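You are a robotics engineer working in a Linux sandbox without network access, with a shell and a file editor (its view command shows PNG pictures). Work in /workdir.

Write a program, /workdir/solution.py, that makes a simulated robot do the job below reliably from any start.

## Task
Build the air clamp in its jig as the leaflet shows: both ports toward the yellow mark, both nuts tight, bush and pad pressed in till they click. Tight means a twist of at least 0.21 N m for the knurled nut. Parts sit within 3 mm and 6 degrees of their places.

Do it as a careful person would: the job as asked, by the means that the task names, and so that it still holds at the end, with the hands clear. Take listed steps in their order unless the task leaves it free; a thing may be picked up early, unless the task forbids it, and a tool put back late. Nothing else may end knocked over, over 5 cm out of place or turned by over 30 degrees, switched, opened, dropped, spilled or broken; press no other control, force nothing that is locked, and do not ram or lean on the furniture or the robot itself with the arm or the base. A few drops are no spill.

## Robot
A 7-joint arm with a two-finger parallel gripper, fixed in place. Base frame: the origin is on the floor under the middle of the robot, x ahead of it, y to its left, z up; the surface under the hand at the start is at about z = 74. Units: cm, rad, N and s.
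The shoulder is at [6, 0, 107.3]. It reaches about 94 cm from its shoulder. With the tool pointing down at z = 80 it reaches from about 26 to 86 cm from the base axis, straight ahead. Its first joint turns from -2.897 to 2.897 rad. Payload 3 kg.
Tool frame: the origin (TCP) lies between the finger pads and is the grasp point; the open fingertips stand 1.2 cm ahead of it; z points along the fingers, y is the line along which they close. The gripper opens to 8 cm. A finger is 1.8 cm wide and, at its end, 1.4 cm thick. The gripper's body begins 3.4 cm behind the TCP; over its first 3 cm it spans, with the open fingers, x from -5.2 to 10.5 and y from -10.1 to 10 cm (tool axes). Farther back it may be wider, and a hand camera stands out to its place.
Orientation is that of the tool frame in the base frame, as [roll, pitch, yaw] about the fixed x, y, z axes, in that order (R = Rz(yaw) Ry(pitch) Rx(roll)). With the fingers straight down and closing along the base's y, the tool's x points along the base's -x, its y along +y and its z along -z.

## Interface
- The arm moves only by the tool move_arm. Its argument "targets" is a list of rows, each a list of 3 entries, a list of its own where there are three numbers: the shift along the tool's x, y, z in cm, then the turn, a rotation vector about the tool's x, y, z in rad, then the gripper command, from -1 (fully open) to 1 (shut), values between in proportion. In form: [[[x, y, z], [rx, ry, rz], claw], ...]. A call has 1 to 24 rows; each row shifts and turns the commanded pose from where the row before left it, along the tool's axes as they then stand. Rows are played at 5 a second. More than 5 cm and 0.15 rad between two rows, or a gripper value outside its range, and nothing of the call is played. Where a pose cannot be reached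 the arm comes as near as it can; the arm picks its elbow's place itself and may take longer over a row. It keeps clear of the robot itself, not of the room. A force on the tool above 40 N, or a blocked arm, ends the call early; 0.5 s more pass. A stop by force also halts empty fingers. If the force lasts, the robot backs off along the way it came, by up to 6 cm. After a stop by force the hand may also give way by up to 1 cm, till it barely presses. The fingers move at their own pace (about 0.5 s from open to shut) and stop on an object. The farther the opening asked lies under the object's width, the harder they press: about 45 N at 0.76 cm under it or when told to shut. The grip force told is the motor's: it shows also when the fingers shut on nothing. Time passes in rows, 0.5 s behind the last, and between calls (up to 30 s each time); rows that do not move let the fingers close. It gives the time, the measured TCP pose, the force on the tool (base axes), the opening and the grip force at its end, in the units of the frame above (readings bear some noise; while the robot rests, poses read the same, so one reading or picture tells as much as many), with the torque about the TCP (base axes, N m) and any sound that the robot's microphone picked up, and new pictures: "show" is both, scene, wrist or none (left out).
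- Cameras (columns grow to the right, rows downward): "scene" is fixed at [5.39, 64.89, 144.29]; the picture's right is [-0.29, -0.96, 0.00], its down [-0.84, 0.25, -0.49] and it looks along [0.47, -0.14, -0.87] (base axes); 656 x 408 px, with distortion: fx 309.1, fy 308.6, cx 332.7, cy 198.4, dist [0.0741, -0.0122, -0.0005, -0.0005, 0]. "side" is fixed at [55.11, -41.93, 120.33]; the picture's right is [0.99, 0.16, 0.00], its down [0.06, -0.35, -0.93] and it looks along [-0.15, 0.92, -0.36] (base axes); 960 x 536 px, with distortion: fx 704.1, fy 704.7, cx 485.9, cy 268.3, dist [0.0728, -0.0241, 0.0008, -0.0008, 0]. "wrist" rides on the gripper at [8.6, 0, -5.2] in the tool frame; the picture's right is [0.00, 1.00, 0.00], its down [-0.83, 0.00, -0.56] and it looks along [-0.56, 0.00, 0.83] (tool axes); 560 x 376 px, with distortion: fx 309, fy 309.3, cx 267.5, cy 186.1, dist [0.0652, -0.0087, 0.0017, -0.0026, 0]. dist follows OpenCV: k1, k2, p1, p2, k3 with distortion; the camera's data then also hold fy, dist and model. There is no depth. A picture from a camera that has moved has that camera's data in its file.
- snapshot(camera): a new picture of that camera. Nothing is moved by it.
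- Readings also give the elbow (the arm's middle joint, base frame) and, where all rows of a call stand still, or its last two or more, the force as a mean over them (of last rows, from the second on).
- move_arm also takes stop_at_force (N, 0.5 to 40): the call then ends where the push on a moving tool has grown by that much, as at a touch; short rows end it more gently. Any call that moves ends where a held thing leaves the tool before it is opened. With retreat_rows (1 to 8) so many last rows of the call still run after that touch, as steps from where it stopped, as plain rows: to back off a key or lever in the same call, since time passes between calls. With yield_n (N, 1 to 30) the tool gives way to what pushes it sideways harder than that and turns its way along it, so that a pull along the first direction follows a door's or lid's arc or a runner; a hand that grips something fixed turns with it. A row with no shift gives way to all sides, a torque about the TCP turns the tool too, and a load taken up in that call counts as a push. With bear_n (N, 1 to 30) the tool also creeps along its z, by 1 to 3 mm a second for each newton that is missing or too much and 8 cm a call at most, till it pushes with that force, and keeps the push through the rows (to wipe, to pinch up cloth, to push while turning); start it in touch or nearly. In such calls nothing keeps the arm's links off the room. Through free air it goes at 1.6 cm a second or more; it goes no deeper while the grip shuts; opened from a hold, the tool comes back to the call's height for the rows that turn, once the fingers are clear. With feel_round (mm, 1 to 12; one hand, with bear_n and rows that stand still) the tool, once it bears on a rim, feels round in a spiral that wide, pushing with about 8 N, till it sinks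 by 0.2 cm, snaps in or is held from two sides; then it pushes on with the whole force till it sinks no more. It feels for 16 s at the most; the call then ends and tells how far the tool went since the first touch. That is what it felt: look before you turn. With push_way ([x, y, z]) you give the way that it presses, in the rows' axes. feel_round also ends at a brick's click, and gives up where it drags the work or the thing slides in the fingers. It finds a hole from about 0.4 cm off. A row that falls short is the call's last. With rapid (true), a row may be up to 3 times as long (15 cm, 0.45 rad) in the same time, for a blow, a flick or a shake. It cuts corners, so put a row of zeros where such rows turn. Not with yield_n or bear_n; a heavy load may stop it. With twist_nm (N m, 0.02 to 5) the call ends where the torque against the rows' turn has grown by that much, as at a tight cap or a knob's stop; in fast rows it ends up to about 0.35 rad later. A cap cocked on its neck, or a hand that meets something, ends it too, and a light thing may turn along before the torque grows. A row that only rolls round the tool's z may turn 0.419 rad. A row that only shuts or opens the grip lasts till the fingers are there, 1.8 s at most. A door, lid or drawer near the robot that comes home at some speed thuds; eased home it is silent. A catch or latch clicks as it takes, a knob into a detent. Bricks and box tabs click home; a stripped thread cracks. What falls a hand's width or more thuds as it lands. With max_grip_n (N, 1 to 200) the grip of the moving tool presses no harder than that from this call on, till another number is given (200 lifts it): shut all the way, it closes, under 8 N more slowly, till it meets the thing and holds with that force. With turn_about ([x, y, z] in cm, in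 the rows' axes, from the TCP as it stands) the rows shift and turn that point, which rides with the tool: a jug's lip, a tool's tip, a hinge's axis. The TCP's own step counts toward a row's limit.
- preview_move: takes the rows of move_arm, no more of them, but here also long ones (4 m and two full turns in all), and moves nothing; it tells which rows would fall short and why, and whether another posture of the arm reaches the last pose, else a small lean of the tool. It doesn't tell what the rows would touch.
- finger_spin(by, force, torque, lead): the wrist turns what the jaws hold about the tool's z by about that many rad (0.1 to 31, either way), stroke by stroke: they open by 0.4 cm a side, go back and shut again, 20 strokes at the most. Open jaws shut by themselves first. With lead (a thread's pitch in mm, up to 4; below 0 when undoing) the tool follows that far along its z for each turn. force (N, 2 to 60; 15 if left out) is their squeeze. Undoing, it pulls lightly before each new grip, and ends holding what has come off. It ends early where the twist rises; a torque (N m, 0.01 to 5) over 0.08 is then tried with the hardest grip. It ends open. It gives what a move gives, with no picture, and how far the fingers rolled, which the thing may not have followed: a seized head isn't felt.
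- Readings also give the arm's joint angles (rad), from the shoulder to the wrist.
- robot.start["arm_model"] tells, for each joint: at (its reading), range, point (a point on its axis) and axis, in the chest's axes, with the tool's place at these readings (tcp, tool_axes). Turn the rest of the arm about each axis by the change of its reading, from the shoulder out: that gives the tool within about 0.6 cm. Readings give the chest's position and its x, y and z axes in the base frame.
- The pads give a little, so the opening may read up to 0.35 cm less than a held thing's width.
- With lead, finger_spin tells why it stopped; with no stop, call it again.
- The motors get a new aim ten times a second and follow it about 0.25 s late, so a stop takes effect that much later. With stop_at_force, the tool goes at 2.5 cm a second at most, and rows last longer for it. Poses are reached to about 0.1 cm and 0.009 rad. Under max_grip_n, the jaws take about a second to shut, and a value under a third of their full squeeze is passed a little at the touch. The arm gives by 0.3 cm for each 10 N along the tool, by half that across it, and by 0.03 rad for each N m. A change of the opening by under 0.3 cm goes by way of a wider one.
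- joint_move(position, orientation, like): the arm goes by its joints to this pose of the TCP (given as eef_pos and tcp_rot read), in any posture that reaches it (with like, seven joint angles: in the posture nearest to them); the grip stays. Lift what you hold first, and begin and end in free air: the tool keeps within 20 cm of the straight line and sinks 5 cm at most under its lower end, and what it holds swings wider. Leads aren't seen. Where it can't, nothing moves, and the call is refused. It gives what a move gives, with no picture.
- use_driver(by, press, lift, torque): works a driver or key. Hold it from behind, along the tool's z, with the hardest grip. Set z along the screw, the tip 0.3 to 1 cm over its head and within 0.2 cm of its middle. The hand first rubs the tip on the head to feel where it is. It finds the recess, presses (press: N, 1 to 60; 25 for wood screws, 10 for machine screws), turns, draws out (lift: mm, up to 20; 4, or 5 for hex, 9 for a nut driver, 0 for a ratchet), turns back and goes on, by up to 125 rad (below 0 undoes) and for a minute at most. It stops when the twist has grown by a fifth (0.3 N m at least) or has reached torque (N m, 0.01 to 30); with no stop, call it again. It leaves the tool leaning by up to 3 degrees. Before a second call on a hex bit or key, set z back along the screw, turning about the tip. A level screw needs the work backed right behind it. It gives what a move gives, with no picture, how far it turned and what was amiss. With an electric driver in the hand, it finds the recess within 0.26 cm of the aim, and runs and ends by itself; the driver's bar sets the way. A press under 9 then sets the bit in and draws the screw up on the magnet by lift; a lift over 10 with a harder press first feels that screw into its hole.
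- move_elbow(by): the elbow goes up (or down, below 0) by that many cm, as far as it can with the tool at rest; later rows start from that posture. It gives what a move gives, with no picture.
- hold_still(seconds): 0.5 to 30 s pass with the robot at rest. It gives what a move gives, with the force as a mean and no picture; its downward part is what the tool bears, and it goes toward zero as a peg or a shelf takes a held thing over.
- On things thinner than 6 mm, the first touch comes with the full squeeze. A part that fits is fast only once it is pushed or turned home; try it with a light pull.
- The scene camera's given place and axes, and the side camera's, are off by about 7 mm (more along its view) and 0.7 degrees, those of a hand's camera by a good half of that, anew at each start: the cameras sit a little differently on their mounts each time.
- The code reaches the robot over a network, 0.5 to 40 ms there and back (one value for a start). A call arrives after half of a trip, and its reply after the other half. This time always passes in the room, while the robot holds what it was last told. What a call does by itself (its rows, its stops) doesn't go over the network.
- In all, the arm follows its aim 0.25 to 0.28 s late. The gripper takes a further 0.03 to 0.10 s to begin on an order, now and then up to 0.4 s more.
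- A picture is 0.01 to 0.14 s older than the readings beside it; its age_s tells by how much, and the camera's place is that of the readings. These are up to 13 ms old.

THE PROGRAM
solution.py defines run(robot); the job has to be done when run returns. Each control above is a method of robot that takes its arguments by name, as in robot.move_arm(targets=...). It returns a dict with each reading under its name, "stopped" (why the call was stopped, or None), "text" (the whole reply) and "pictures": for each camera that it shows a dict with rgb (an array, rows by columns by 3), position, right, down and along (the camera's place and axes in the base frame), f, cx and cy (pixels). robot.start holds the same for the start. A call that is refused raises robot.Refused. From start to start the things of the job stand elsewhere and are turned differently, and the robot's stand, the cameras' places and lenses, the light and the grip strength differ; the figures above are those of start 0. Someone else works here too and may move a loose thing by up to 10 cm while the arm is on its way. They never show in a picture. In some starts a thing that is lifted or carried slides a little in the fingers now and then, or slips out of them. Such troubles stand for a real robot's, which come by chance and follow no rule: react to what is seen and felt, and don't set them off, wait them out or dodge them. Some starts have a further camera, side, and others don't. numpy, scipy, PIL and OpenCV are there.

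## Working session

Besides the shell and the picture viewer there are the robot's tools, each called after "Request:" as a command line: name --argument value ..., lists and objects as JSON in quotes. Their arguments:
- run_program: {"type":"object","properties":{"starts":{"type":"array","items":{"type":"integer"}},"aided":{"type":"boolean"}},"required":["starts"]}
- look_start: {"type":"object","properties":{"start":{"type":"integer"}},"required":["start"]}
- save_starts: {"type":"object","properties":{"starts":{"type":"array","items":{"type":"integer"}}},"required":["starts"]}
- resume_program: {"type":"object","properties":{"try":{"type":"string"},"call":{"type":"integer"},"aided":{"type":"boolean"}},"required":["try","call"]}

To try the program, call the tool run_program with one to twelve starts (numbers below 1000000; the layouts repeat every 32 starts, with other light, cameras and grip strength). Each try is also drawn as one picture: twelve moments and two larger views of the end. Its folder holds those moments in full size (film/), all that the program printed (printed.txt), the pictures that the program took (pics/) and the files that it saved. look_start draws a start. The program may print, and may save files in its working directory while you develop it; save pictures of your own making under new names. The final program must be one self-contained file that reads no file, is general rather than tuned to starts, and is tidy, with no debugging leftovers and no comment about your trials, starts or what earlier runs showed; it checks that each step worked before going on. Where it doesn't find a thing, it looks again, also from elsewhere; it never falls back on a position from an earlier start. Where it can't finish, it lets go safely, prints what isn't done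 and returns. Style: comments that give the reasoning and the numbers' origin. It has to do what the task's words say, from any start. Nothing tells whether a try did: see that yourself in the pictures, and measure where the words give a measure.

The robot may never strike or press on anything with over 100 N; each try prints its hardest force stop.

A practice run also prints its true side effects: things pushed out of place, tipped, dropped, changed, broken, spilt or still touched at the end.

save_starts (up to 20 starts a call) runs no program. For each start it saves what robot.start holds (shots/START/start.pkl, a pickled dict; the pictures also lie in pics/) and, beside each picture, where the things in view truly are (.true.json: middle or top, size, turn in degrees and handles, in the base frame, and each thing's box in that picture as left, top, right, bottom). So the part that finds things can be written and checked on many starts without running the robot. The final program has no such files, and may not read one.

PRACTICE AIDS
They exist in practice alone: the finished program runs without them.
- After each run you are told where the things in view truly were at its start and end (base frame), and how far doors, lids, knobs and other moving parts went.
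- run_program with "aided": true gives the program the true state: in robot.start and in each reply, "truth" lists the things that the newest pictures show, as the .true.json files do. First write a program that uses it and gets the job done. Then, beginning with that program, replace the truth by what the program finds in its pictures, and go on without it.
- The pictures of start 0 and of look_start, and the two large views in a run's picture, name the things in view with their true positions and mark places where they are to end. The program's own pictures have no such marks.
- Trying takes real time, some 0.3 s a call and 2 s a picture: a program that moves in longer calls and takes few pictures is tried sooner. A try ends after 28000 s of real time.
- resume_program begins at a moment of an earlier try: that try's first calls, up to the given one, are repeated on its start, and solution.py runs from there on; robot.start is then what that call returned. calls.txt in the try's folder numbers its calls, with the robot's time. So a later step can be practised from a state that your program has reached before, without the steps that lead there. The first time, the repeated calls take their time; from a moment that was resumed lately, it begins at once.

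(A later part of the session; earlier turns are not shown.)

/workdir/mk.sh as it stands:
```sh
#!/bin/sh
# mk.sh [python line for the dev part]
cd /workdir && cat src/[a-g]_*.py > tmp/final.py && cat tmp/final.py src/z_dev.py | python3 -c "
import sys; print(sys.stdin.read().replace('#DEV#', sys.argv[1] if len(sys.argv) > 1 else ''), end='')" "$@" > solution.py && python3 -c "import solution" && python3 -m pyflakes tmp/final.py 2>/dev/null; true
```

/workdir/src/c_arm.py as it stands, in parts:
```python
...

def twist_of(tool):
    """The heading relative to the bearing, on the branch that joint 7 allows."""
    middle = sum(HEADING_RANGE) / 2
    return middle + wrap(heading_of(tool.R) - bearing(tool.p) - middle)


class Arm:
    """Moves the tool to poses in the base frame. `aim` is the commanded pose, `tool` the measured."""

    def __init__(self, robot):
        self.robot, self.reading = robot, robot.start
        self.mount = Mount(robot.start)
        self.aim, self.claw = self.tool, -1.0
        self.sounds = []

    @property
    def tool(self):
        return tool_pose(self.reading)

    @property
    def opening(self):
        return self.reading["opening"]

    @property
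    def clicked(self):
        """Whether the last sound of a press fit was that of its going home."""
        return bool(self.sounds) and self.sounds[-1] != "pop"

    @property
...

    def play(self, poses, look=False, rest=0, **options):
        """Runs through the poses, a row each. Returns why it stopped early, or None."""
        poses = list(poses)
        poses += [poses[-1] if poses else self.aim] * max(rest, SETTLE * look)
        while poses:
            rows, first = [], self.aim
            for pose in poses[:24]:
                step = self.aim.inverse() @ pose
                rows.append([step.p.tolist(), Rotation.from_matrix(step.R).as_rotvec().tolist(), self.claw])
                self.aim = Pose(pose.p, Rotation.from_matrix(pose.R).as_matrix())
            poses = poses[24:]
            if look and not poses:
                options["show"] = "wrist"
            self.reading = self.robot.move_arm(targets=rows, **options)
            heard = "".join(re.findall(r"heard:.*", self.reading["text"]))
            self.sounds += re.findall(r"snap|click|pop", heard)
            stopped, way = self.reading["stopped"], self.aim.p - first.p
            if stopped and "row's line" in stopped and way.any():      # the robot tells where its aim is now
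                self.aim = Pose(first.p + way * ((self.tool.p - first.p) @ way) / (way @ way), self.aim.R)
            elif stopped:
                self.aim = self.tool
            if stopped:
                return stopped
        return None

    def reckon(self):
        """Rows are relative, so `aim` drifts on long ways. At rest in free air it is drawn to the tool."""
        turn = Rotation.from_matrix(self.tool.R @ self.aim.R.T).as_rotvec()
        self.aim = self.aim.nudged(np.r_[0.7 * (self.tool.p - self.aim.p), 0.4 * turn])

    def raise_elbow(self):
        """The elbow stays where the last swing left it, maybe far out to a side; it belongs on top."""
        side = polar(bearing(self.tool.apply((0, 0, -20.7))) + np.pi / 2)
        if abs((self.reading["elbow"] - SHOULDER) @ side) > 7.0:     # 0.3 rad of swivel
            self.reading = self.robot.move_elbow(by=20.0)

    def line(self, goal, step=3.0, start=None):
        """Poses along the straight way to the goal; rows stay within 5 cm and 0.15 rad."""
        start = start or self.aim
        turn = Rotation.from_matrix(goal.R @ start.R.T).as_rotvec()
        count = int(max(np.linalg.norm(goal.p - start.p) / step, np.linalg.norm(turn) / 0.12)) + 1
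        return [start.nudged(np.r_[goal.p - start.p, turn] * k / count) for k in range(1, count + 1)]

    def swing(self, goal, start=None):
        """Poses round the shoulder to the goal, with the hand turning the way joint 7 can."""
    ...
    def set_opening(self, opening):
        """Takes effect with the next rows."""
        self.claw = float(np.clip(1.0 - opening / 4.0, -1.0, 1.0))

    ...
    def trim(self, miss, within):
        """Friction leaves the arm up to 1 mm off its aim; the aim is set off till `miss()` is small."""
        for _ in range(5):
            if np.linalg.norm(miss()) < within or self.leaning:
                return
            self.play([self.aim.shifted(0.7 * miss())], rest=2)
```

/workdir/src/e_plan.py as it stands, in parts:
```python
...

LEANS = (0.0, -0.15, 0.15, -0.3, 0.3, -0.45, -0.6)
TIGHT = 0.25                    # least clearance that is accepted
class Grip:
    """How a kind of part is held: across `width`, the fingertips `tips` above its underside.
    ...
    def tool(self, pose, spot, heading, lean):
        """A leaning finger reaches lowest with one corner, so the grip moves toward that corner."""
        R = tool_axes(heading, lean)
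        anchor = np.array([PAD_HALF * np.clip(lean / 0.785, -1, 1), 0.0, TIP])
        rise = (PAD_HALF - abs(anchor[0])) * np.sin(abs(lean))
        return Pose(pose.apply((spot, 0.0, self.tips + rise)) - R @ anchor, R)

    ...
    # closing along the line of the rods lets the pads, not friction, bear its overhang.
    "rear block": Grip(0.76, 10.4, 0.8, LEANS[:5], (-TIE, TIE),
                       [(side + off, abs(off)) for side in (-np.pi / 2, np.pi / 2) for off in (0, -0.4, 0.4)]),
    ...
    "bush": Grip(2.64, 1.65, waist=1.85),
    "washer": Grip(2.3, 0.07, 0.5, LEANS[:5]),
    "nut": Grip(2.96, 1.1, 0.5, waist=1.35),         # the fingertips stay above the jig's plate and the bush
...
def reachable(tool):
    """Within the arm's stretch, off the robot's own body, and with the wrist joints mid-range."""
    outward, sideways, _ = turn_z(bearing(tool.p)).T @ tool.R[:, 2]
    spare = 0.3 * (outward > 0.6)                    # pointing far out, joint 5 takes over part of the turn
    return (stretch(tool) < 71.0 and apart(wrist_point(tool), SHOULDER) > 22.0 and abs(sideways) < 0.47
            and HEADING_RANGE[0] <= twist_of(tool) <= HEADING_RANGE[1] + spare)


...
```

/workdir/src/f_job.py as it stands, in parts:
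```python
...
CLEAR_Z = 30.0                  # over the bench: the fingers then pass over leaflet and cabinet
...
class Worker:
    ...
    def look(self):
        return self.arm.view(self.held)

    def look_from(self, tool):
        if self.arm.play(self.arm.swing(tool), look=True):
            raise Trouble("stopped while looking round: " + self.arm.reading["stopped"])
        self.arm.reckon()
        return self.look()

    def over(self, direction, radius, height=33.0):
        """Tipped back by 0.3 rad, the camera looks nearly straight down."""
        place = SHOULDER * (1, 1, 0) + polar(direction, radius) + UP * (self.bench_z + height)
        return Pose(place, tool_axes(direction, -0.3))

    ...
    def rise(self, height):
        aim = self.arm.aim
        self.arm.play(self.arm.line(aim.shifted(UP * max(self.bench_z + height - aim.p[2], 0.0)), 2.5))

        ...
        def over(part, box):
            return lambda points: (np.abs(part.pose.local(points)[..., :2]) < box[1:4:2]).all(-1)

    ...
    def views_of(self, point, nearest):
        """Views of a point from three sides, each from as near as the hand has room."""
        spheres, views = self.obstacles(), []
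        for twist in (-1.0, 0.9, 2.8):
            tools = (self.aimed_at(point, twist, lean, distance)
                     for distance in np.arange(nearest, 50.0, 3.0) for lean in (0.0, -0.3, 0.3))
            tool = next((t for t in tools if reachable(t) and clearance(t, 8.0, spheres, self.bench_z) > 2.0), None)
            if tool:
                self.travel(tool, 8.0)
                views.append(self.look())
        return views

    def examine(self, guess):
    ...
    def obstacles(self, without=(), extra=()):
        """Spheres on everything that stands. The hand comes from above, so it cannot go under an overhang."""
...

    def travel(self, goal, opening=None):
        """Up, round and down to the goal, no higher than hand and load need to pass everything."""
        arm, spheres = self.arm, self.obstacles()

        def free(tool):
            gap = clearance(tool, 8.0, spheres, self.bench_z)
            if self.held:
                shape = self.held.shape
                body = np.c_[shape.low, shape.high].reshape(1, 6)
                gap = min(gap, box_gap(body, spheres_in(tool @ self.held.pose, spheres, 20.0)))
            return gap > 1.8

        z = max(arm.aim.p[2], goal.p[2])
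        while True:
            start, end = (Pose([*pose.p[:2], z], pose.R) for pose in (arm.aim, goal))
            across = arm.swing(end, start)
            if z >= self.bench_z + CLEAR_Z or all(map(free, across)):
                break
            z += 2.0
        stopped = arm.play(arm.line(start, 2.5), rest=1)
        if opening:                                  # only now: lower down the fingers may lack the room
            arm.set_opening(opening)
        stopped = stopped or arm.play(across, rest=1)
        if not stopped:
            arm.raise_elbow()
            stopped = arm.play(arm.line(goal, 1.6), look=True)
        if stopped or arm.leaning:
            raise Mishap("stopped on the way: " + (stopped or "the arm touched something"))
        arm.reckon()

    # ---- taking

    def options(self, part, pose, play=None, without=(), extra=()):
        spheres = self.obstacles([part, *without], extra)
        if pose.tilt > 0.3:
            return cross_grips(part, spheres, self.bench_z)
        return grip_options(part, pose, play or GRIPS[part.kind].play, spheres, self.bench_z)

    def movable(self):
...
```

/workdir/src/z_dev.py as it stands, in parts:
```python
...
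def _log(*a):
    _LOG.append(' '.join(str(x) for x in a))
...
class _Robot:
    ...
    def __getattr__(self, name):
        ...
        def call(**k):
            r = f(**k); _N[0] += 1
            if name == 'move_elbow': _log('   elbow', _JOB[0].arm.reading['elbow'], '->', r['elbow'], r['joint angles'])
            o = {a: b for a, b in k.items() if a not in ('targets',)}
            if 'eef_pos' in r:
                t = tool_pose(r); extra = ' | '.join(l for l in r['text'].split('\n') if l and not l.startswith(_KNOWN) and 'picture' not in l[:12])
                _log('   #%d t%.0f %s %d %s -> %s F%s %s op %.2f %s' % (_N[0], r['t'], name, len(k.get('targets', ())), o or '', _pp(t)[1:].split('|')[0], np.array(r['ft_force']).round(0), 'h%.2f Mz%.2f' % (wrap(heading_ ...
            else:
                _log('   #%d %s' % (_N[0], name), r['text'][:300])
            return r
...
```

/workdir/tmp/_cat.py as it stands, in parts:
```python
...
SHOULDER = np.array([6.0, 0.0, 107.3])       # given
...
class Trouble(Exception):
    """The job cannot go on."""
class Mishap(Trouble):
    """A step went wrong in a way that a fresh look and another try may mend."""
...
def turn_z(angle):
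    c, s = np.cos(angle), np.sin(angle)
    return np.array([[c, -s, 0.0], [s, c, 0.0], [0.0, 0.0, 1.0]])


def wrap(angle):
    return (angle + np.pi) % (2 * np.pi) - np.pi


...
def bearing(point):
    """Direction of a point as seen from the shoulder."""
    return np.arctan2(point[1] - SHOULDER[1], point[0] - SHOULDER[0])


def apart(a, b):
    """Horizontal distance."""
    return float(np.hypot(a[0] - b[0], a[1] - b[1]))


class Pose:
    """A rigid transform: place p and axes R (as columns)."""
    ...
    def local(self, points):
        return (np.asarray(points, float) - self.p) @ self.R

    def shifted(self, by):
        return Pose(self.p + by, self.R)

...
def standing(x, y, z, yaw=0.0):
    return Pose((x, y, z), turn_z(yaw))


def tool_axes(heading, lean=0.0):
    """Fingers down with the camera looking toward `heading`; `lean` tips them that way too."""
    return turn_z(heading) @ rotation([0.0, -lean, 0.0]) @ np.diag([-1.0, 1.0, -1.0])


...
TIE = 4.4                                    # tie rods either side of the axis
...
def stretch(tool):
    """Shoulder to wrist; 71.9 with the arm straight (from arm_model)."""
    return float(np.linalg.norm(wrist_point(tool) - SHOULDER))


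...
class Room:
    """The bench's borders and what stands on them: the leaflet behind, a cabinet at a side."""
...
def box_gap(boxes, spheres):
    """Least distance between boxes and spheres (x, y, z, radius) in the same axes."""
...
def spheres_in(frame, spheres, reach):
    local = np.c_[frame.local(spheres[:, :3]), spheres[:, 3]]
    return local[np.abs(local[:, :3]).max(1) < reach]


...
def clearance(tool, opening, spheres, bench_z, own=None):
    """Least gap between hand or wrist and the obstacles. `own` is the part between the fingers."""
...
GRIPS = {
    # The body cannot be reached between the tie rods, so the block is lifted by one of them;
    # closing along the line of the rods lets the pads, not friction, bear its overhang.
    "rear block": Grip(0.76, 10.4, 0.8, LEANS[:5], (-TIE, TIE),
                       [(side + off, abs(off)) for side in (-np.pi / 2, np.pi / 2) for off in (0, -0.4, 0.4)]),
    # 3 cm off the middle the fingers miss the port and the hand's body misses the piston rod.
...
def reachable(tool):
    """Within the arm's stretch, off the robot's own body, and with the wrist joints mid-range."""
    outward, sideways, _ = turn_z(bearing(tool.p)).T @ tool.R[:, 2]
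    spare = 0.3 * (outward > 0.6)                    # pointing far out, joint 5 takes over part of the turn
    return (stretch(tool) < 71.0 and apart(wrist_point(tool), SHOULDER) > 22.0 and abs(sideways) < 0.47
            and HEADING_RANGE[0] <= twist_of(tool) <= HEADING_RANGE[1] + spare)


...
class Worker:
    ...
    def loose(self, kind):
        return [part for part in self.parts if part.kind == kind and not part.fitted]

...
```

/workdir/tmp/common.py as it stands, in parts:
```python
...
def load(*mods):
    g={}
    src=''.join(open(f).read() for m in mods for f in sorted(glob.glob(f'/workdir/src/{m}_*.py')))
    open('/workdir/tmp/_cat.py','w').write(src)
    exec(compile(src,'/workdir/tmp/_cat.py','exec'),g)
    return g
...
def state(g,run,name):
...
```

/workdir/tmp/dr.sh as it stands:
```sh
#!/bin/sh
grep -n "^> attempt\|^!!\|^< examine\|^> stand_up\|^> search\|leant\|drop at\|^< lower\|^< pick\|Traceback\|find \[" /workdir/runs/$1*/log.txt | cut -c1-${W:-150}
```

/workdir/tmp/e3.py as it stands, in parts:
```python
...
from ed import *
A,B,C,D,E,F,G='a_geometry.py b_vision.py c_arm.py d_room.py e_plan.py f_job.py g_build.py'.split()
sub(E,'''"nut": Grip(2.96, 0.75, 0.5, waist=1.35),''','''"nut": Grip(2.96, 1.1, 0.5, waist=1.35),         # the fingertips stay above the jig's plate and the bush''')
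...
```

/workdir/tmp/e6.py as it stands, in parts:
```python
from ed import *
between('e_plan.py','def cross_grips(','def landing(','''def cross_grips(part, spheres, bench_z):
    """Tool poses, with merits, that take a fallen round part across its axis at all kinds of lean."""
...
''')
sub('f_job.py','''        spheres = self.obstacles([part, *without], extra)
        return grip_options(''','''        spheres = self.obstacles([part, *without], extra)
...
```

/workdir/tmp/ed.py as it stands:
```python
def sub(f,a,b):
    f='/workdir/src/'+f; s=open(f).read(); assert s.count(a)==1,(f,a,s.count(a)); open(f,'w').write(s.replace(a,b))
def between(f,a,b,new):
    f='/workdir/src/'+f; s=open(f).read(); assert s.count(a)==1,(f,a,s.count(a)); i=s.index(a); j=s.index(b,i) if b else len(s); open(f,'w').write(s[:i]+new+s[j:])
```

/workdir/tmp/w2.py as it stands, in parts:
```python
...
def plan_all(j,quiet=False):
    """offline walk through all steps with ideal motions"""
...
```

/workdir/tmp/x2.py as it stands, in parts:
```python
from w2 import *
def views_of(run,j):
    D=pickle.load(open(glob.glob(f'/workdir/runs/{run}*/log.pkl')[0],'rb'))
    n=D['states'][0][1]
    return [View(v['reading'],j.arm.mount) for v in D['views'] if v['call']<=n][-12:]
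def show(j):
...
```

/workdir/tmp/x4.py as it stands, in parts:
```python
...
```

```bash
cd /workdir/tmp; sed -i 's/^for k in M: .*/print({k:M[k] for k in M if k not in ("at","range","point","axis")})/' x4.py; python3 x4.py 015_start44 015_start45 015_start46 015_start47
```

```text
{'slides': [False, False, False, False, False, False, False], 'tcp': [24.63, 31.77, -4.19], 'tool_axes': [[-1.0, 0.0003, 0.0], [0.0003, 1.0, 0.0], [0.0, 0.0, -1.0]]}
015_start44
  v11 [] [ 0.05  0.44  0.58  2.13 -1.05  0.26 -2.18] r 64 z 92 out 0.47 side -0.07 tw 2.99
  v25 ['first ring'] [ 0.7   0.91  0.38  1.54 -1.98  0.4  -1.21] r 77 z 83 out 0.71 side -0.25 tw 2.81
  v26 ['first ring'] [ 0.73  1.06  0.36  1.44 -2.12  0.42 -1.09] r 77 z 76 out 0.71 side -0.25 tw 2.81
  v27 ['first ring'] [ 0.73  0.99  0.36  1.48 -2.09  0.41 -1.1 ] r 77 z 79 out 0.72 side -0.25 tw 2.81
  v28 ['first ring'] [-0.08  0.83  0.72  1.87 -2.72  0.25 -1.  ] r 66 z 83 out 0.76 side 0.07 tw 3.24
  v29 ['first ring'] [-0.08  0.9   0.72  1.85 -2.77  0.28 -0.99] r 66 z 80 out 0.76 side 0.08 tw 3.24
  v30 ['first ring'] [-0.08  0.83  0.72  1.87 -2.72  0.25 -1.  ] r 66 z 83 out 0.76 side 0.07 tw 3.24
  v31 ['first ring'] [-0.08  0.9   0.72  1.85 -2.77  0.28 -1.  ] r 66 z 80 out 0.76 side 0.08 tw 3.24
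  v32 ['barrel'] [-0.08  0.8   0.73  1.88 -2.71  0.24 -1.  ] r 66 z 84 out 0.76 side 0.07 tw 3.24
015_start45
  v11 [] [ 0.27  0.3   0.48  2.31 -1.09  0.14 -2.1 ] r 58 z 92 out 0.47 side -0.07 tw 2.99
  v19 ['first ring'] [ 0.7   0.23  0.46  2.63 -2.43  0.65 -0.37] r 44 z 82 out 0.68 side -0.32 tw 2.71
  v20 ['first ring'] [ 0.73  0.48  0.44  2.58 -2.53  0.83 -0.31] r 44 z 76 out 0.68 side -0.31 tw 2.71
  v21 ['first ring'] [ 0.72  0.37  0.45  2.61 -2.49  0.76 -0.33] r 44 z 79 out 0.68 side -0.31 tw 2.71
  v22 ['first ring'] [ 0.43  0.56  0.38  2.07 -2.8   0.33 -0.49] r 61 z 83 out 0.75 side -0.05 tw 3.08
  v23 ['first ring'] [ 0.43  0.61  0.38  2.06 -2.82  0.37 -0.49] r 61 z 80 out 0.75 side -0.05 tw 3.08
  v24 ['barrel'] [ 0.42  0.52  0.38  2.08 -2.78  0.3  -0.5 ] r 60 z 84 out 0.75 side -0.05 tw 3.08
  v37 ['spacer'] [ 0.64  0.28  0.26  2.5   0.1   0.26 -0.78] r 49 z 83 out 0.12 side 0.09 tw 0.65
  v38 ['spacer'] [ 0.68  0.49  0.2   2.45  0.05  0.1  -0.76] r 49 z 76 out 0.12 side 0.09 tw 0.65
  v39 ['spacer'] [ 0.67  0.4   0.23  2.48  0.06  0.16 -0.75] r 49 z 79 out 0.12 side 0.09 tw 0.64
  v44 ['second ring'] [ 0.95  0.22  0.32  2.62  0.2   0.23 -1.03] r 45 z 83 out 0.10 side 0.11 tw 0.81
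  v45 ['second ring'] [ 1.    0.46  0.25  2.56  0.14  0.03 -1.  ] r 45 z 75 out 0.10 side 0.11 tw 0.81
  v46 ['second ring'] [ 0.98  0.37  0.28  2.6   0.14  0.1  -1.  ] r 45 z 78 out 0.10 side 0.11 tw 0.81
015_start46
  v11 [] [ 0.11  0.27  0.57  2.32 -1.06  0.17 -2.12] r 58 z 93 out 0.47 side -0.08 tw 2.99
  v23 ['first ring'] [ 0.52  0.15  0.31  2.71 -2.47  0.63 -0.29] r 42 z 83 out 0.69 side -0.30 tw 2.72
  v24 ['first ring'] [ 0.53  0.42  0.3   2.64 -2.56  0.82 -0.21] r 42 z 76 out 0.68 side -0.31 tw 2.72
  v25 ['first ring'] [ 0.52  0.32  0.31  2.67 -2.54  0.75 -0.24] r 42 z 78 out 0.69 side -0.30 tw 2.73
  v26 ['first ring'] [ 0.07  0.64  0.64  2.08 -2.81  0.33 -0.71] r 60 z 83 out 0.75 side 0.01 tw 3.16
  v27 ['first ring'] [ 0.07  0.71  0.62  2.06 -2.85  0.37 -0.71] r 60 z 80 out 0.75 side 0.02 tw 3.17
  v28 ['barrel'] [ 0.07  0.61  0.64  2.08 -2.78  0.3  -0.72] r 61 z 84 out 0.75 side 0.02 tw 3.16
015_start47
  v13 [] [ 0.5   0.34  0.13  2.21 -0.62  0.13 -2.47] r 63 z 93 out 0.47 side -0.07 tw 2.99
  v21 ['first ring'] [-0.41  0.76  0.98  2.31 -2.83  0.43 -1.01] r 54 z 83 out 0.74 side 0.07 tw 3.25
  v22 ['first ring'] [-0.56  1.21  1.    2.27 -2.86  0.6  -1.41] r 54 z 76 out 0.75 side 0.08 tw 3.25
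  v23 ['first ring'] [-0.59  1.13  1.05  2.31 -2.8   0.58 -1.41] r 54 z 79 out 0.75 side 0.08 tw 3.25
  v24 ['first ring'] [-0.4   1.13  1.03  1.96 -2.48  0.45 -1.59] r 66 z 83 out 0.75 side 0.07 tw 3.23
  v25 ['first ring'] [-0.38  1.19  1.01  1.93 -2.55  0.46 -1.57] r 66 z 80 out 0.75 side 0.07 tw 3.23
  v26 ['barrel'] [-0.39  1.07  1.03  1.97 -2.45  0.42 -1.58] r 66 z 84 out 0.75 side 0.07 tw 3.23
  v28 ['barrel'] [ 0.22  0.99  1.05  1.91 -1.1   0.95  0.29] r 61 z 81 out 0.00 side -0.00 tw 0.35
  v29 ['barrel'] [ 0.18  0.94  1.1   1.93 -1.04  0.98  0.27] r 61 z 85 out 0.00 side -0.00 tw 0.35
  v30 ['barrel'] [-0.23  1.02  1.16  1.71 -1.02  1.15 -0.41] r 66 z 89 out 0.00 side 0.01 tw 0.96
  v31 ['barrel'] [-0.21  1.04  1.12  1.71 -1.05  1.11 -0.41] r 66 z 86 out 0.00 side 0.01 tw 0.97
  v33 ['piston'] [ 0.24  1.04  1.21  1.6  -1.02  1.25 -0.41] r 68 z 92 out -0.00 side 0.00 tw 0.94
  v34 ['piston'] [ 0.28  1.12  1.12  1.6  -1.09  1.16 -0.39] r 68 z 85 out -0.00 side 0.00 tw 0.94
  v35 ['piston'] [ 0.27  1.08  1.15  1.61 -1.05  1.19 -0.4 ] r 68 z 88 out -0.00 side 0.00 tw 0.94
  v39 ['spacer'] [-0.3   0.91  1.17  2.25 -1.19  0.74 -0.07] r 53 z 83 out 0.11 side 0.11 tw 0.79
  v40 ['spacer'] [-0.18  1.01  0.99  2.19 -1.34  0.66  0.  ] r 53 z 76 out 0.11 side 0.11 tw 0.79
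  v41 ['spacer'] [-0.23  0.95  1.06  2.22 -1.27  0.69 -0.03] r 53 z 79 out 0.11 side 0.11 tw 0.79
  v57 ['front block'] [-0.13  0.89  1.16  1.7  -1.02  1.25 -1.03] r 66 z 93 out 0.01 side -0.15 tw 1.62
  v58 ['bush'] [-0.12  0.91  1.13  1.71 -1.04  1.22 -1.02] r 66 z 92 out 0.01 side -0.15 tw 1.62
  v59 ['bush'] [-0.6   0.72  1.19  2.37 -1.05  0.78 -0.55] r 48 z 84 out -0.00 side -0.00 tw 1.26
  v60 ['bush'] [-0.44  0.83  0.97  2.31 -1.23  0.71 -0.44] r 48 z 77 out -0.00 side -0.00 tw 1.25
  v61 ['bush'] [-0.51  0.78  1.06  2.34 -1.16  0.74 -0.48] r 48 z 80 out -0.00 side -0.00 tw 1.25
  v78 ['first nut'] [-0.37  0.8   0.83  2.21 -1.09  0.63 -0.13] r 52 z 76 out -0.00 side 0.00 tw 0.85
  v79 ['first nut'] [-0.42  0.74  0.9   2.24 -1.02  0.66 -0.18] r 52 z 79 out -0.00 side 0.00 tw 0.85
  v100 ['second nut'] [-1.61 -0.71  2.34  2.35  1.12  0.54 -1.58] r 47 z 76 out -0.00 side -0.00 tw 0.81
  v105 ['second nut'] [-1.62 -0.69  2.35  2.35  1.1   0.54 -1.57] r 47 z 76 out -0.00 side -0.00 tw 0.81
  v110 ['second nut'] [-1.64 -0.68  2.37  2.36  1.1   0.52 -1.58] r 47 z 76 out 0.00 side 0.00 tw 0.82
  v115 ['second nut'] [-1.66 -0.68  2.38  2.35  1.08  0.52 -1.56] r 47 z 76 out -0.00 side 0.00 tw 0.82
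  v120 ['second nut'] [-1.67 -0.68  2.39  2.33  1.05  0.52 -1.54] r 48 z 76 out -0.00 side -0.00 tw 0.81
```

```bash
cd /workdir/tmp; cat > e7.py <<'E'
from ed import *
f='c_arm.py'
sub(f,'''        self.sounds = []

''','''        self.sounds = []
        self.stuck = False                           # a row has fallen short since the last unwinding

''')
sub(f,'''    def play(self, poses,''','''    @property
    def flipped(self):
        """Whether joint 5 has turned the wrist over, as it does for a hand that points far out."""
        return abs(self.reading["joint angles"][4]) > np.pi / 2

    def play(self, poses,''')
sub(f,'''            if stopped and "row's line" in stopped''','''            if "out of reach" in self.reading["text"]:
                stopped, self.stuck = stopped or "out of reach", True
            if stopped and "row's line" in stopped''')
sub(f,'''    def line(self, goal,''','''    def unwind(self, goal):
        """Goes to the goal by the joints, into the plain posture: elbow on top, joints 3 and 5 at zero."""
        self.reading = self.robot.joint_move(
            position=goal.p.tolist(), orientation=Rotation.from_matrix(goal.R).as_euler("xyz").tolist(),
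            like=[float(bearing(goal.p)), 0.0, 0.0, 2.2, 0.0, 1.2, -float(twist_of(goal))])
        self.aim, self.stuck = self.tool, False

    def line(self, goal,''')
sub(f,'''            self.play([self.aim.shifted(0.7 * miss())], rest=2)''','''            self.play(self.line(self.aim.shifted(0.7 * miss())), rest=2)''')
f='f_job.py'
sub(f,'''        if self.arm.play(self.arm.swing(tool), look=True):
            raise Trouble("stopped while looking round: " + self.arm.reading["stopped"])
''','''        """For views from high up; one that falls a little short does as well."""
        self.straighten(tool)
        stopped = self.arm.play(self.arm.swing(tool), look=True)
        if stopped and not self.arm.stuck:
            raise Trouble("stopped while looking round: " + stopped)
''')
sub(f,'''            if tool:
                self.travel(tool, 8.0)
                views.append(self.look())
''','''            if tool:
                with suppress(Mishap):
                    self.travel(tool, 8.0)
                views.append(self.look())
''')
between(f,'    def travel(self, goal, opening=None):','    # ---- taking','''    def straighten(self, goal):
        """From a joint's end or a flipped wrist, rows may not find the way back; a joint move does."""
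        arm = self.arm
        if arm.stuck or (arm.flipped and pointing(goal)[0] < 0.4):
            self.rise(CLEAR_Z + 5.0)                 # it may sink by 5 cm on the way
            arm.unwind(Pose(self.over(bearing(arm.tool.p), 50.0, CLEAR_Z + 5.0).p, tool_axes(bearing(arm.tool.p))))

    def route(self, goal):
        """The pose to rise to, and the swing from there to over the goal: as low as hand and load can pass."""
        aim, spheres = self.arm.aim, self.obstacles()

        def free(tool):
            gap = clearance(tool, 8.0, spheres, self.bench_z)
            if self.held:
                shape = self.held.shape
                body = np.c_[shape.low, shape.high].reshape(1, 6)
                gap = min(gap, box_gap(body, spheres_in(tool @ self.held.pose, spheres, 20.0)))
            return gap > 1.8

        z = max(min(aim.p[2], self.bench_z + 20.0), goal.p[2])
        while True:
            start = Pose([*aim.p[:2], max(z, aim.p[2])], aim.R)
            across = self.arm.swing(Pose([*goal.p[:2], z], goal.R), start)
            if z >= self.bench_z + CLEAR_Z or all(map(free, across)):
                return start, across
            z += 2.0

    def travel(self, goal, opening=None):
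        """Up, round and down to the goal; a second time, from the plain posture, if the arm gets stuck."""
        arm = self.arm
        for _ in range(2):
            self.straighten(goal)
            start, across = self.route(goal)
            stopped = arm.play(arm.line(start, 2.5), rest=1)
            if opening:                              # only now: lower down the fingers may lack the room
                arm.set_opening(opening)
            stopped = stopped or arm.play(across, rest=1)
            if not stopped:
                arm.raise_elbow()
                stopped = arm.play(arm.line(goal, 1.6), look=True)
            if not arm.stuck:
                break
        if stopped or arm.leaning:
            raise Mishap("stopped on the way: " + (stopped or "the arm touched something"))
        arm.reckon()

''')
sub('c_arm.py','''def twist_of(tool):''','''def pointing(tool):
    """The way that the fingers point: away from the shoulder, to the left of that, and up."""
    return turn_z(bearing(tool.p)).T @ tool.R[:, 2]


def twist_of(tool):''')
sub('e_plan.py','outward, sideways, _ = turn_z(bearing(tool.p)).T @ tool.R[:, 2]','outward, sideways, _ = pointing(tool)')
sub('z_dev.py',"if name == 'move_elbow': _log(","if name in ('move_elbow', 'joint_move'): _log(")
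sub('z_dev.py',"_log('   elbow', _JOB[0].arm.reading['elbow'], '->', r['elbow'], r['joint angles'])","_log('   elbow', _JOB[0].arm.reading['elbow'], '->', r['elbow'], _JOB[0].arm.reading['joint angles'], '->', r['joint angles'])")
sub('z_dev.py',"if a not in ('targets',)}","if a not in ('targets', 'like', 'position', 'orientation')}")
E
python3 e7.py; cd ..; ./mk.sh "DROPS=[('barrel',-0.8,0.5),('piston',-0.9,0.5)]"
```

```text
(no output)
```

Request:
run_program --starts '[54,56]'

```text
start 54: the program ran to its end; ended at 407 s after 160 calls; force stops 0; side effects: none; picture: runs/020_start54/film.png
truly, at the start (base frame, cm): rear end block middle [12.0, 48.9, 80.6], turned -146.0 degrees; buffer ring middle [27.1, 56.4, 74.4], turned 108.0 degrees; cylinder barrel middle [27.8, 66.8, 78.0], turned 78.0 degrees; piston rod middle [35.4, 54.3, 80.3], turned 9.0 degrees; stroke spacer middle [59.3, 39.3, 75.0], turned 50.0 degrees; buffer ring middle [49.2, 21.2, 74.4], turned -101.0 degrees; front end block middle [77.2, 36.5, 75.3], turned 61.0 degrees; flat washer middle [49.6, 52.2, 76.0], turned -57.0 degrees; flat washer middle [52.0, 48.5, 76.0], turned -57.0 degrees; rod bush middle [26.1, 47.1, 75.1], turned 92.0 degrees; pressure pad middle [27.9, 38.0, 75.0], turned -68.0 degrees; knurled nut middle [54.7, 35.7, 74.9], turned -72.0 degrees; knurled nut middle [29.2, 22.9, 74.9], turned -170.0 degrees
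truly, at the end (base frame, cm): rear end block middle [12.0, 48.9, 80.6], turned -146.0 degrees; buffer ring middle [27.1, 56.4, 74.4], turned 108.0 degrees; cylinder barrel middle [61.7, 24.4, 78.0], turned -22.0 degrees; piston rod middle [54.5, 12.4, 80.3], turned 70.0 degrees; stroke spacer middle [59.3, 39.3, 75.0], turned 50.0 degrees; buffer ring middle [49.2, 21.2, 74.4], turned -101.0 degrees; front end block middle [77.2, 36.5, 75.3], turned 61.0 degrees; flat washer middle [49.6, 52.2, 76.0], turned -57.0 degrees; flat washer middle [52.0, 48.5, 76.0], turned -57.0 degrees; rod bush middle [26.1, 47.1, 75.1], turned 92.0 degrees; pressure pad middle [27.9, 38.0, 75.0], turned -68.0 degrees; knurled nut middle [54.7, 35.7, 74.9], turned -72.0 degrees; knurled nut middle [29.2, 22.9, 74.9], turned -170.0 degrees
drop barrel -0.8 0.5: dropped on purpose.
drop piston -0.9 0.5: dropped on purpose.

start 56: the program ran to its end; ended at 380 s after 147 calls; force stops 0; side effects: none; picture: runs/020_start56/film.png
truly, at the start (base frame, cm): rear end block middle [29.1, 60.7, 80.6], turned 33.0 degrees; buffer ring middle [44.5, 65.0, 74.4], turned -25.0 degrees; cylinder barrel middle [13.3, 50.3, 78.0], turned 80.0 degrees; piston rod middle [28.4, 44.0, 80.3], turned -40.0 degrees; stroke spacer middle [64.9, 51.0, 75.0], turned -154.0 degrees; buffer ring middle [39.8, 35.6, 74.4], turned -28.0 degrees; front end block middle [65.4, 30.7, 75.3], turned 79.0 degrees; flat washer middle [48.2, 57.3, 76.0], turned -53.0 degrees; flat washer middle [50.9, 53.8, 76.0], turned -53.0 degrees; rod bush middle [42.5, 27.2, 75.1], turned -12.0 degrees; pressure pad middle [49.0, 31.2, 75.0], turned 113.0 degrees; knurled nut middle [57.4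, 56.1, 74.9], turned -66.0 degrees; knurled nut middle [49.8, 23.1, 74.9], turned -102.0 degrees
truly, at the end (base frame, cm): rear end block middle [29.1, 60.7, 80.6], turned 33.0 degrees; buffer ring middle [44.5, 65.0, 74.4], turned -25.0 degrees; cylinder barrel middle [57.2, 17.4, 78.0], turned -98.0 degrees; piston rod middle [27.1, 44.7, 80.3], turned 74.0 degrees; stroke spacer middle [64.9, 51.0, 75.0], turned -154.0 degrees; buffer ring middle [39.8, 35.6, 74.4], turned -28.0 degrees; front end block middle [65.4, 30.7, 75.3], turned 79.0 degrees; flat washer middle [48.2, 57.3, 76.0], turned -53.0 degrees; flat washer middle [50.9, 53.8, 76.0], turned -53.0 degrees; rod bush middle [42.5, 27.2, 75.1], turned -12.0 degrees; pressure pad middle [49.0, 31.2, 75.0], turned 113.0 degrees; knurled nut middle [57.4, 56.1, 74.9], turned -66.0 degrees; knurled nut middle [49.8, 23.1, 74.9], turned -102.0 degrees; washer holder middle [49.6, 55.5, 75.2], turned -53.0 degrees
truly, parts that move: top tool cabinet drawer slides from 0 (shut) to 375 (open) mm: 0 at the start, 0 to 0 on the way, 0 at the end
drop barrel -0.8 0.5: dropped on purpose.
drop piston -0.9 0.5: dropped on purpose.
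```

```bash
cd /workdir; for r in 54 56; do echo == $r; tmp/dr.sh 020_start$r | grep -v "find \[\] "; grep -B1 "joint_move\|out of reach" runs/020_start$r/log.txt | grep -v "move_elbow\|^--" | cut -c1-260 | grep -A1 "joint_move\|out of\|-> \[.*-> \[.*-2\.[0-9]*, .*-> " | head -20; done
```

```text
== 54
18:      find ['nut'] -> []
19:      find ['nut'] -> []
20:> search 
33:      find ['nut'] -> [('nut', '(3.96 -23.16 74.01 | yaw 45.0 tilt 0.0 0.0)')]
44:< examine ('nut', '(3.95 -23.16 74.01 | yaw 45.1 tilt 0.0 0.0)', 'tilt 0.00 az 0.00') v22
46:> attempt drop barrel -0.8 0.5 @33
60:< pick held (-28.13 6.84 77.18 | yaw 48.2 tilt -0.2 0.1) 
61:   drop at (3.66 -16.85 76.40 | yaw 0.4 tilt -15.0 44.3) tilt 0.95 up 0.0
70:> search 
76:      find ['barrel'] -> []
89:< examine ('barrel', '(3.69 -16.80 76.34 | yaw 108.4 tilt -18.1 54.4)', 'tilt 1.57 az 1.11') v31
91:> stand_up barrel 
106:< pick held (3.63 -16.68 79.35 | yaw -86.7 tilt -18.2 54.3) 
115:< lower held (26.09 1.45 74.57 | yaw 69.0 tilt 4.5 11.2) True
131:< examine ('barrel', '(25.85 0.93 74.01 | yaw 69.0 tilt 0.0 0.0)', 'tilt 0.00 az 0.00') v38
132:> attempt drop piston -0.9 0.5 @83
146:< pick held (-13.87 3.46 77.00 | yaw 43.9 tilt 0.1 -0.2) 
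147:   drop at (28.02 -17.47 76.03 | yaw -26.1 tilt 10.3 43.6) tilt 0.90 up 0.0
158:> search 
164:      find ['piston'] -> []
175:< examine ('piston', '(28.70 -15.37 76.13 | yaw -106.3 tilt 16.0 54.6)', 'tilt 1.69 az 0.50') v47
177:> stand_up piston 
193:< pick held (28.68 -15.34 79.13 | yaw -106.6 tilt 15.3 54.8) 
204:< lower held (26.04 -18.17 76.07 | yaw -121.0 tilt 28.7 49.1) True
218:< examine ('piston', '(26.07 -18.19 76.13 | yaw -120.1 tilt 28.6 49.2)', 'tilt 1.69 az 0.26') v54
219:> stand_up piston 
233:< pick held (26.10 -18.40 79.23 | yaw -120.2 tilt 28.6 49.1) 
245:< lower held (29.30 -12.61 73.96 | yaw -149.1 tilt -1.4 -0.9) True
259:< examine ('piston', '(29.21 -12.66 74.01 | yaw 44.9 tilt 0.0 0.0)', 'tilt 0.00 az 0.00') v61
== 56
18:> attempt drop barrel -0.8 0.5 @14
35:< pick held (-26.58 -19.97 77.06 | yaw 43.7 tilt -0.3 0.1) 
36:   drop at (-29.08 -9.58 76.18 | yaw 169.1 tilt 13.8 -38.8) tilt 0.80 up 0.0
45:> search 
52:      find ['barrel'] -> []
63:< examine None v21
75:< examine ('barrel', '(-28.67 -9.75 76.34 | yaw -68.6 tilt 20.9 -53.3)', 'tilt 1.57 az -1.98') v24
77:> stand_up barrel 
93:< pick held (-28.71 -9.67 79.37 | yaw 117.7 tilt 21.0 -53.3) 
105:< lower held (-25.83 -15.72 74.02 | yaw 97.8 tilt 0.2 -0.4) True
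122:< examine ('barrel', '(-25.84 -15.71 74.01 | yaw -82.9 tilt 0.0 0.0)', 'tilt 0.00 az 0.00') v31
123:> attempt drop piston -0.9 0.5 @81
137:< pick held (-11.44 -13.87 76.97 | yaw 44.7 tilt -0.1 -0.1) 
138:   drop at (-17.61 -10.25 76.04 | yaw 177.8 tilt 8.1 -44.4) tilt 0.91 up 0.0
147:> search 
156:      find ['piston'] -> []
167:< examine ('piston', '(-18.15 -10.56 76.13 | yaw 103.3 tilt 13.1 -55.4)', 'tilt 1.69 az -2.12') v40
169:> stand_up piston 
183:< pick held (-25.77 -15.70 76.93 | yaw -82.4 tilt -0.1 -0.1) 
192:< lower held (27.64 -12.32 74.03 | yaw -175.9 tilt 0.1 -0.1) True
209:< pick held (-18.25 -10.45 79.11 | yaw 103.2 tilt 13.1 -55.3) 
220:< lower held (-12.96 -13.46 74.22 | yaw -99.0 tilt -0.2 -1.7) True
234:< examine ('piston', '(-12.96 -14.25 74.01 | yaw -99.2 tilt 0.0 0.0)', 'tilt 0.00 az 0.00') v51
   #72 t197 joint_move 0  -> -23.80 -19.08 108.97  F[ 0. -0. -1.] h2.16 Mz0.00 op 5.71  aim[-1.92  2.93  0.04]
   elbow [1.96, -4.85, 139.31] -> [6.73, 3.23, 139.93] [0.979, -0.449, 0.082, 2.69, -1.497, 0.045, -1.562] -> [1.11, -0.157, 0.112, 2.197, 0.019, 1.103, -0.009]
   #96 t253 joint_move 0  -> -17.63 -15.58 109.03  F[-0. -0.  0.] h2.01 Mz0.03 op 8.04  aim[ 1.55 -3.17 -0.02]
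   elbow [15.09, 28.97, 118.92] -> [19.53, 26.01, 121.58] [1.438, 0.998, -0.679, 1.346, 0.677, 2.238, 0.021] -> [1.164, 0.874, -0.269, 1.377, 0.476, 2.114, 0.194]
```

```bash
cd /workdir/tmp; cat > w4.py <<'E'
from w2 import *
from x2 import views_of, show
for run in sys.argv[1:]:
    D=pickle.load(open(glob.glob(f'/workdir/runs/{run}*/log.pkl')[0],'rb'))
    t=time.time(); j=state(g,run,D['states'][0][0]); 
    if run.startswith('016'): j.room=Room(views_of(run,j),j.jig,j.parts)
    print(run,j.jig.pose.p[:2],show(j),plan_all(j),round(time.time()-t),flush=True)
E
python3 w4.py 016_start48 017_start49 017_start50 017_start51 018_start52 018_start53 020_start54 019_start55 020_start56; cd ..; ./mk.sh
```

```text
016_start48 [53.41 38.52] [39.4 0] [20.2 96] [39.4 -180] [25.8 -90] n1790 [] 23
017_start49 [42.79 42.06] [39.4 0] [18.0 100] [39.4 -180] [25.8 -90] n1790 [] 19
017_start50 [53.4  31.45] [39.4 0] [22.2 91] [39.4 -180] [25.8 -90] n1914 [] 19
017_start51 [56.92 42.07] [39.2 0] [21.4 91] [39.2 -180] [25.8 -90] n1728 ['FAIL barrel: there is no room for the hand at the barrel'] 6
018_start52 [49.88 42.05] [39.2 0] [21.0 98] [39.4 -180] [26.0 -90] n1705 [] 19
018_start53 [63.99 42.06] [39.2 0] [21.2 92] [39.2 -180] [25.8 -90] n1735 ['move pad [room round the jig]', 'FAIL first washer: there is no room for the hand at the washer'] 15
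020_start54 [42.78 42.06] [39.2 0] [20.0 86] [39.4 -180] [25.8 -90] n1821 ['move front block [front block]'] 24
019_start55 [56.93 42.06] [39.2 0] [16.2 92] [39.4 -180] [26.0 -90] n1720 [] 18
020_start56 [46.33 45.61] [39.2 -0] [22.8 90] [39.2 -180] [25.8 -90] n1697 ['move front block [front block]'] 21
```

```bash
cd /workdir/tmp; cat > x5.py <<'E'
from w2 import *
def why(j,part,leans):
    grip=GRIPS[part.kind]; sp=j.obstacles([part]); J=standing(*j.jig.pose.p[:2],0,j.jig.pose.yaw)
    print(part.kind,J.local(part.pose.p),'r',apart(part.pose.p,SHOULDER),'bearing in jig',np.degrees(wrap(bearing(part.pose.p)-J.yaw)), 'cab',j.room.spheres.shape)
    for lean in leans:
        row=[]
        for tw in np.arange(-1.5,3.8,0.35):
            t=grip.tool(part.pose,0,bearing(part.pose.p)+tw,lean)
            row.append('%s%4.1f/%4.1f'%('*' if reachable(t) else ' ',stretch(t),clearance(t,grip.width+2*grip.play,sp,j.bench_z,part.spheres())))
        print('%5.2f'%lean,' '.join(row))
def first(run):
    D=pickle.load(open(glob.glob(f'/workdir/runs/{run}*/log.pkl')[0],'rb')); return state(g,run,D['states'][0][0])
if __name__=='__main__':
    j=first('017_start51'); why(j,j.loose('barrel')[0],(0.3,0.45,0.6,-0.3,-0.45,-0.6,-0.75))
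    j=first('018_start53'); 
    for w in j.loose('washer'): why(j,w,(0.15,0.3,0.45,-0.3,-0.45,-0.6))
E
python3 x5.py
```

```text
barrel [-27.77  16.77  73.99] r 85.26220345166398 bearing in jig 104.58493660292314 cab (1728, 4)
 0.30  76.5/-3.4  74.6/-2.6  72.9/-1.7  71.8/-0.8  71.2/ 0.2  71.4/ 1.4  72.2/ 2.4  73.6/ 2.4  75.4/ 2.4  77.4/ 2.4  79.4/ 1.5  81.2/ 1.8  82.5/ 2.0  83.0/ 1.2  82.9/-0.7  81.9/-2.4
 0.45  76.7/-5.1  73.9/-3.3  71.6/-1.7 *69.9/-0.8 *69.2/-0.1 *69.4/ 1.5 *70.5/ 2.2  72.5/ 2.2  75.1/ 2.2  78.0/ 2.2  81.0/ 0.7  83.6/ 1.0  85.5/ 2.2  86.4/ 0.9  86.1/-1.9  84.8/-4.1
 0.60  77.1/-5.9  73.6/-3.6 *70.7/-1.7 *68.6/-0.4 *67.6/-0.9 *67.9/ 1.1 *69.4/ 2.0  71.8/ 2.0  75.0/ 2.0  78.7/ 2.0  82.6/-0.2  86.2/ 0.9  88.7/ 2.0  89.8/ 0.3  89.5/-3.3  87.6/-5.1
-0.30  77.3/ 2.4  79.4/ 2.4  81.2/ 2.4  82.4/ 1.7  83.0/ 0.4  82.9/-0.7  82.0/-2.4  80.4/-3.6  78.5/-4.1  76.5/-3.4  74.5/-2.6  72.9/-1.7  71.8/-0.8  71.2/ 0.2  71.4/ 1.5  72.2/ 2.4
-0.45  77.9/ 2.2  80.9/ 2.2  83.6/ 2.2  85.5/ 2.0  86.4/ 0.2  86.2/-1.9  84.8/-4.0  82.5/-5.5  79.6/-5.8  76.6/-5.1  73.8/-3.3  71.5/-1.7 *69.9/-0.8 *69.1/-0.1  69.4/ 1.5  70.6/ 2.2
-0.60  78.6/ 2.0  82.5/ 2.0  86.1/ 2.0  88.6/ 2.0  89.8/-0.0  89.5/-3.3  87.7/-5.1  84.7/-5.2  80.9/-4.6  77.0/-5.9  73.5/-3.6 *70.6/-1.2 *68.6/-0.1 *67.6/-0.9  67.9/ 1.2  69.4/ 2.0
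-0.75  79.4/ 1.1  84.2/ 1.8  88.6/ 1.2  91.7/ 1.8  93.2/-0.5  92.8/-4.6  90.6/-5.5  86.8/-5.8  82.1/-4.9  77.5/-5.6  73.5/-4.1  70.3/-2.0 *67.8/-0.6 *66.6/-2.3 *67.0/-1.7  68.9/ 1.5
washer [10.98 12.17 75.82] r 85.84383594119518 bearing in jig 74.99042439851772 cab (1735, 4)
 0.15  77.5/ 2.1  76.5/ 2.7  75.7/ 2.1  75.1/ 1.2  74.9/ 0.4  74.9/ 0.1  75.3/ 0.1  76.0/ 0.4  76.9/ 1.4  77.9/ 2.1  78.9/ 2.2  79.8/ 1.8  80.4/ 0.9  80.7/ 0.1  80.6/ 0.2  80.1/ 0.1
 0.30  77.6/ 1.9  75.7/ 2.7  74.1/ 2.1  73.0/ 1.3  72.5/ 0.5  72.6/ 0.1  73.4/ 0.1  74.7/ 0.4  76.5/ 1.3  78.4/ 2.0  80.4/ 2.1  82.1/ 1.7  83.3/ 0.8  83.9/ 0.2  83.7/ 0.2  82.8/ 0.1
 0.45  77.8/ 1.7  75.1/ 2.4  72.9/ 1.6  71.3/ 0.7 *70.5/ 0.5 *70.7/ 0.2  71.9/ 0.2  73.8/ 0.5  76.2/ 1.3  79.1/ 2.0  82.0/ 1.8  84.6/ 1.6  86.4/ 0.8  87.3/-0.3  87.0/-0.6  85.6/-0.4
-0.30  78.4/ 2.0  80.3/ 2.1  82.1/ 1.7  83.3/ 0.8  83.9/ 0.2  83.7/ 0.1  82.9/ 0.1  81.4/ 0.8  79.5/ 1.8  77.5/ 1.9  75.6/ 2.7  74.1/ 2.1  73.0/ 1.3  72.5/ 0.5  72.6/ 0.2  73.4/ 0.1
-0.45  79.0/ 1.9  81.9/ 1.8  84.5/ 1.7  86.4/ 0.8  87.3/ 0.4  87.0/ 0.2  85.7/ 0.2  83.4/ 0.8  80.7/ 1.8  77.7/ 1.8  75.0/ 2.4  72.8/ 2.0  71.3/ 1.3 *70.5/ 0.5  70.8/ 0.2  71.9/ 0.2
-0.60  79.7/ 2.0  83.5/ 1.4  87.0/ 1.3  89.5/ 1.0  90.7/ 0.5  90.3/ 0.2  88.6/ 0.2  85.6/ 0.9  81.9/ 1.3  78.2/ 1.3  74.8/ 2.2  72.1/ 1.9 *70.1/ 1.3 *69.2/ 0.5  69.5/ 0.2  70.9/ 0.2
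washer [ 6.59 11.83 75.82] r 84.4859776305698 bearing in jig 77.80646995736244 cab (1735, 4)
 0.15  76.2/ 1.3  75.2/ 1.2  74.4/ 1.6  73.8/ 0.8  73.5/ 0.2  73.6/ 0.1  74.0/ 0.2  74.7/ 0.9  75.6/ 1.4  76.6/ 1.3  77.6/ 1.1  78.4/ 1.3  79.0/ 1.1  79.3/ 0.2  79.2/ 0.1  78.8/-0.0
 0.30  76.2/ 1.3  74.3/ 1.2  72.7/ 1.6  71.6/ 0.7  71.1/ 0.2  71.3/ 0.1  72.0/ 0.3  73.4/ 1.0  75.1/ 1.5  77.1/ 1.3  79.0/ 1.2  80.8/ 1.3  82.0/ 1.2  82.5/ 0.3  82.4/ 0.1  81.5/ 0.1
 0.45  76.5/ 1.3  73.8/ 1.3  71.5/ 1.2 *70.0/ 0.8 *69.2/ 0.3 *69.4/ 0.1 *70.5/ 0.3  72.4/ 1.0  74.9/ 1.5  77.7/ 1.3  80.6/ 1.2  83.2/ 1.3  85.1/ 1.0  85.9/-0.4  85.6/-0.5  84.3/-0.3
-0.30  77.0/ 1.3  79.0/ 1.2  80.7/ 1.3  82.0/ 1.2  82.5/ 0.3  82.4/ 0.1  81.5/ 0.1  80.0/ 0.5  78.2/ 1.2  76.2/ 1.3  74.3/ 1.3  72.7/ 1.6  71.6/ 0.7  71.1/ 0.2  71.3/ 0.1  72.1/ 0.3
-0.45  77.6/ 1.3  80.6/ 1.2  83.1/ 1.3  85.0/ 1.2  85.9/ 0.3  85.7/ 0.1  84.3/ 0.3  82.1/ 0.6  79.3/ 1.2  76.4/ 1.3  73.7/ 1.3  71.5/ 1.5 *69.9/ 0.7 *69.2/ 0.3  69.4/ 0.1  70.6/ 0.3
-0.60  78.4/ 1.3  82.2/ 1.3  85.7/ 1.4  88.2/ 1.2  89.3/ 0.4  89.0/ 0.1  87.2/ 0.3  84.3/ 0.8  80.6/ 1.3  76.8/ 1.0  73.5/ 1.3 *70.8/ 1.6 *68.8/ 0.9 *67.8/ 0.3  68.1/ 0.1  69.6/ 0.3
```

```bash
cd /workdir/tmp; cat > e8.py <<'E'
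from ed import *
f='e_plan.py'
sub(f,'LEANS = (0.0, -0.15, 0.15, -0.3, 0.3, -0.45, -0.6)','LEANS = (0.0, -0.15, 0.15, -0.3, 0.3, -0.45, 0.45, -0.6, 0.6)')
sub(f,'"washer": Grip(2.3, 0.07, 0.5, LEANS[:5]),','"washer": Grip(2.3, 0.07, 0.5),')
sub(f,'Grip(0.76, 10.4, 0.8, LEANS[:5], (-TIE, TIE),','Grip(0.76, 10.4, 0.8, LEANS[:7], (-TIE, TIE),')
E
python3 e8.py; python3 w4.py 017_start51 018_start53; cd ..; ./mk.sh "Assembly.steps = lambda self: [('none', lambda: None)]"
```

```text
017_start51 [56.92 42.07] [39.2 0] [21.4 91] [39.2 -180] [25.8 -90] n1728 ['move barrel [barrel]'] 25
018_start53 [63.99 42.06] [39.2 0] [21.2 92] [39.2 -180] [25.8 -90] n1735 ['move pad', 'move washer', 'move washer [room round the jig]'] 29
```

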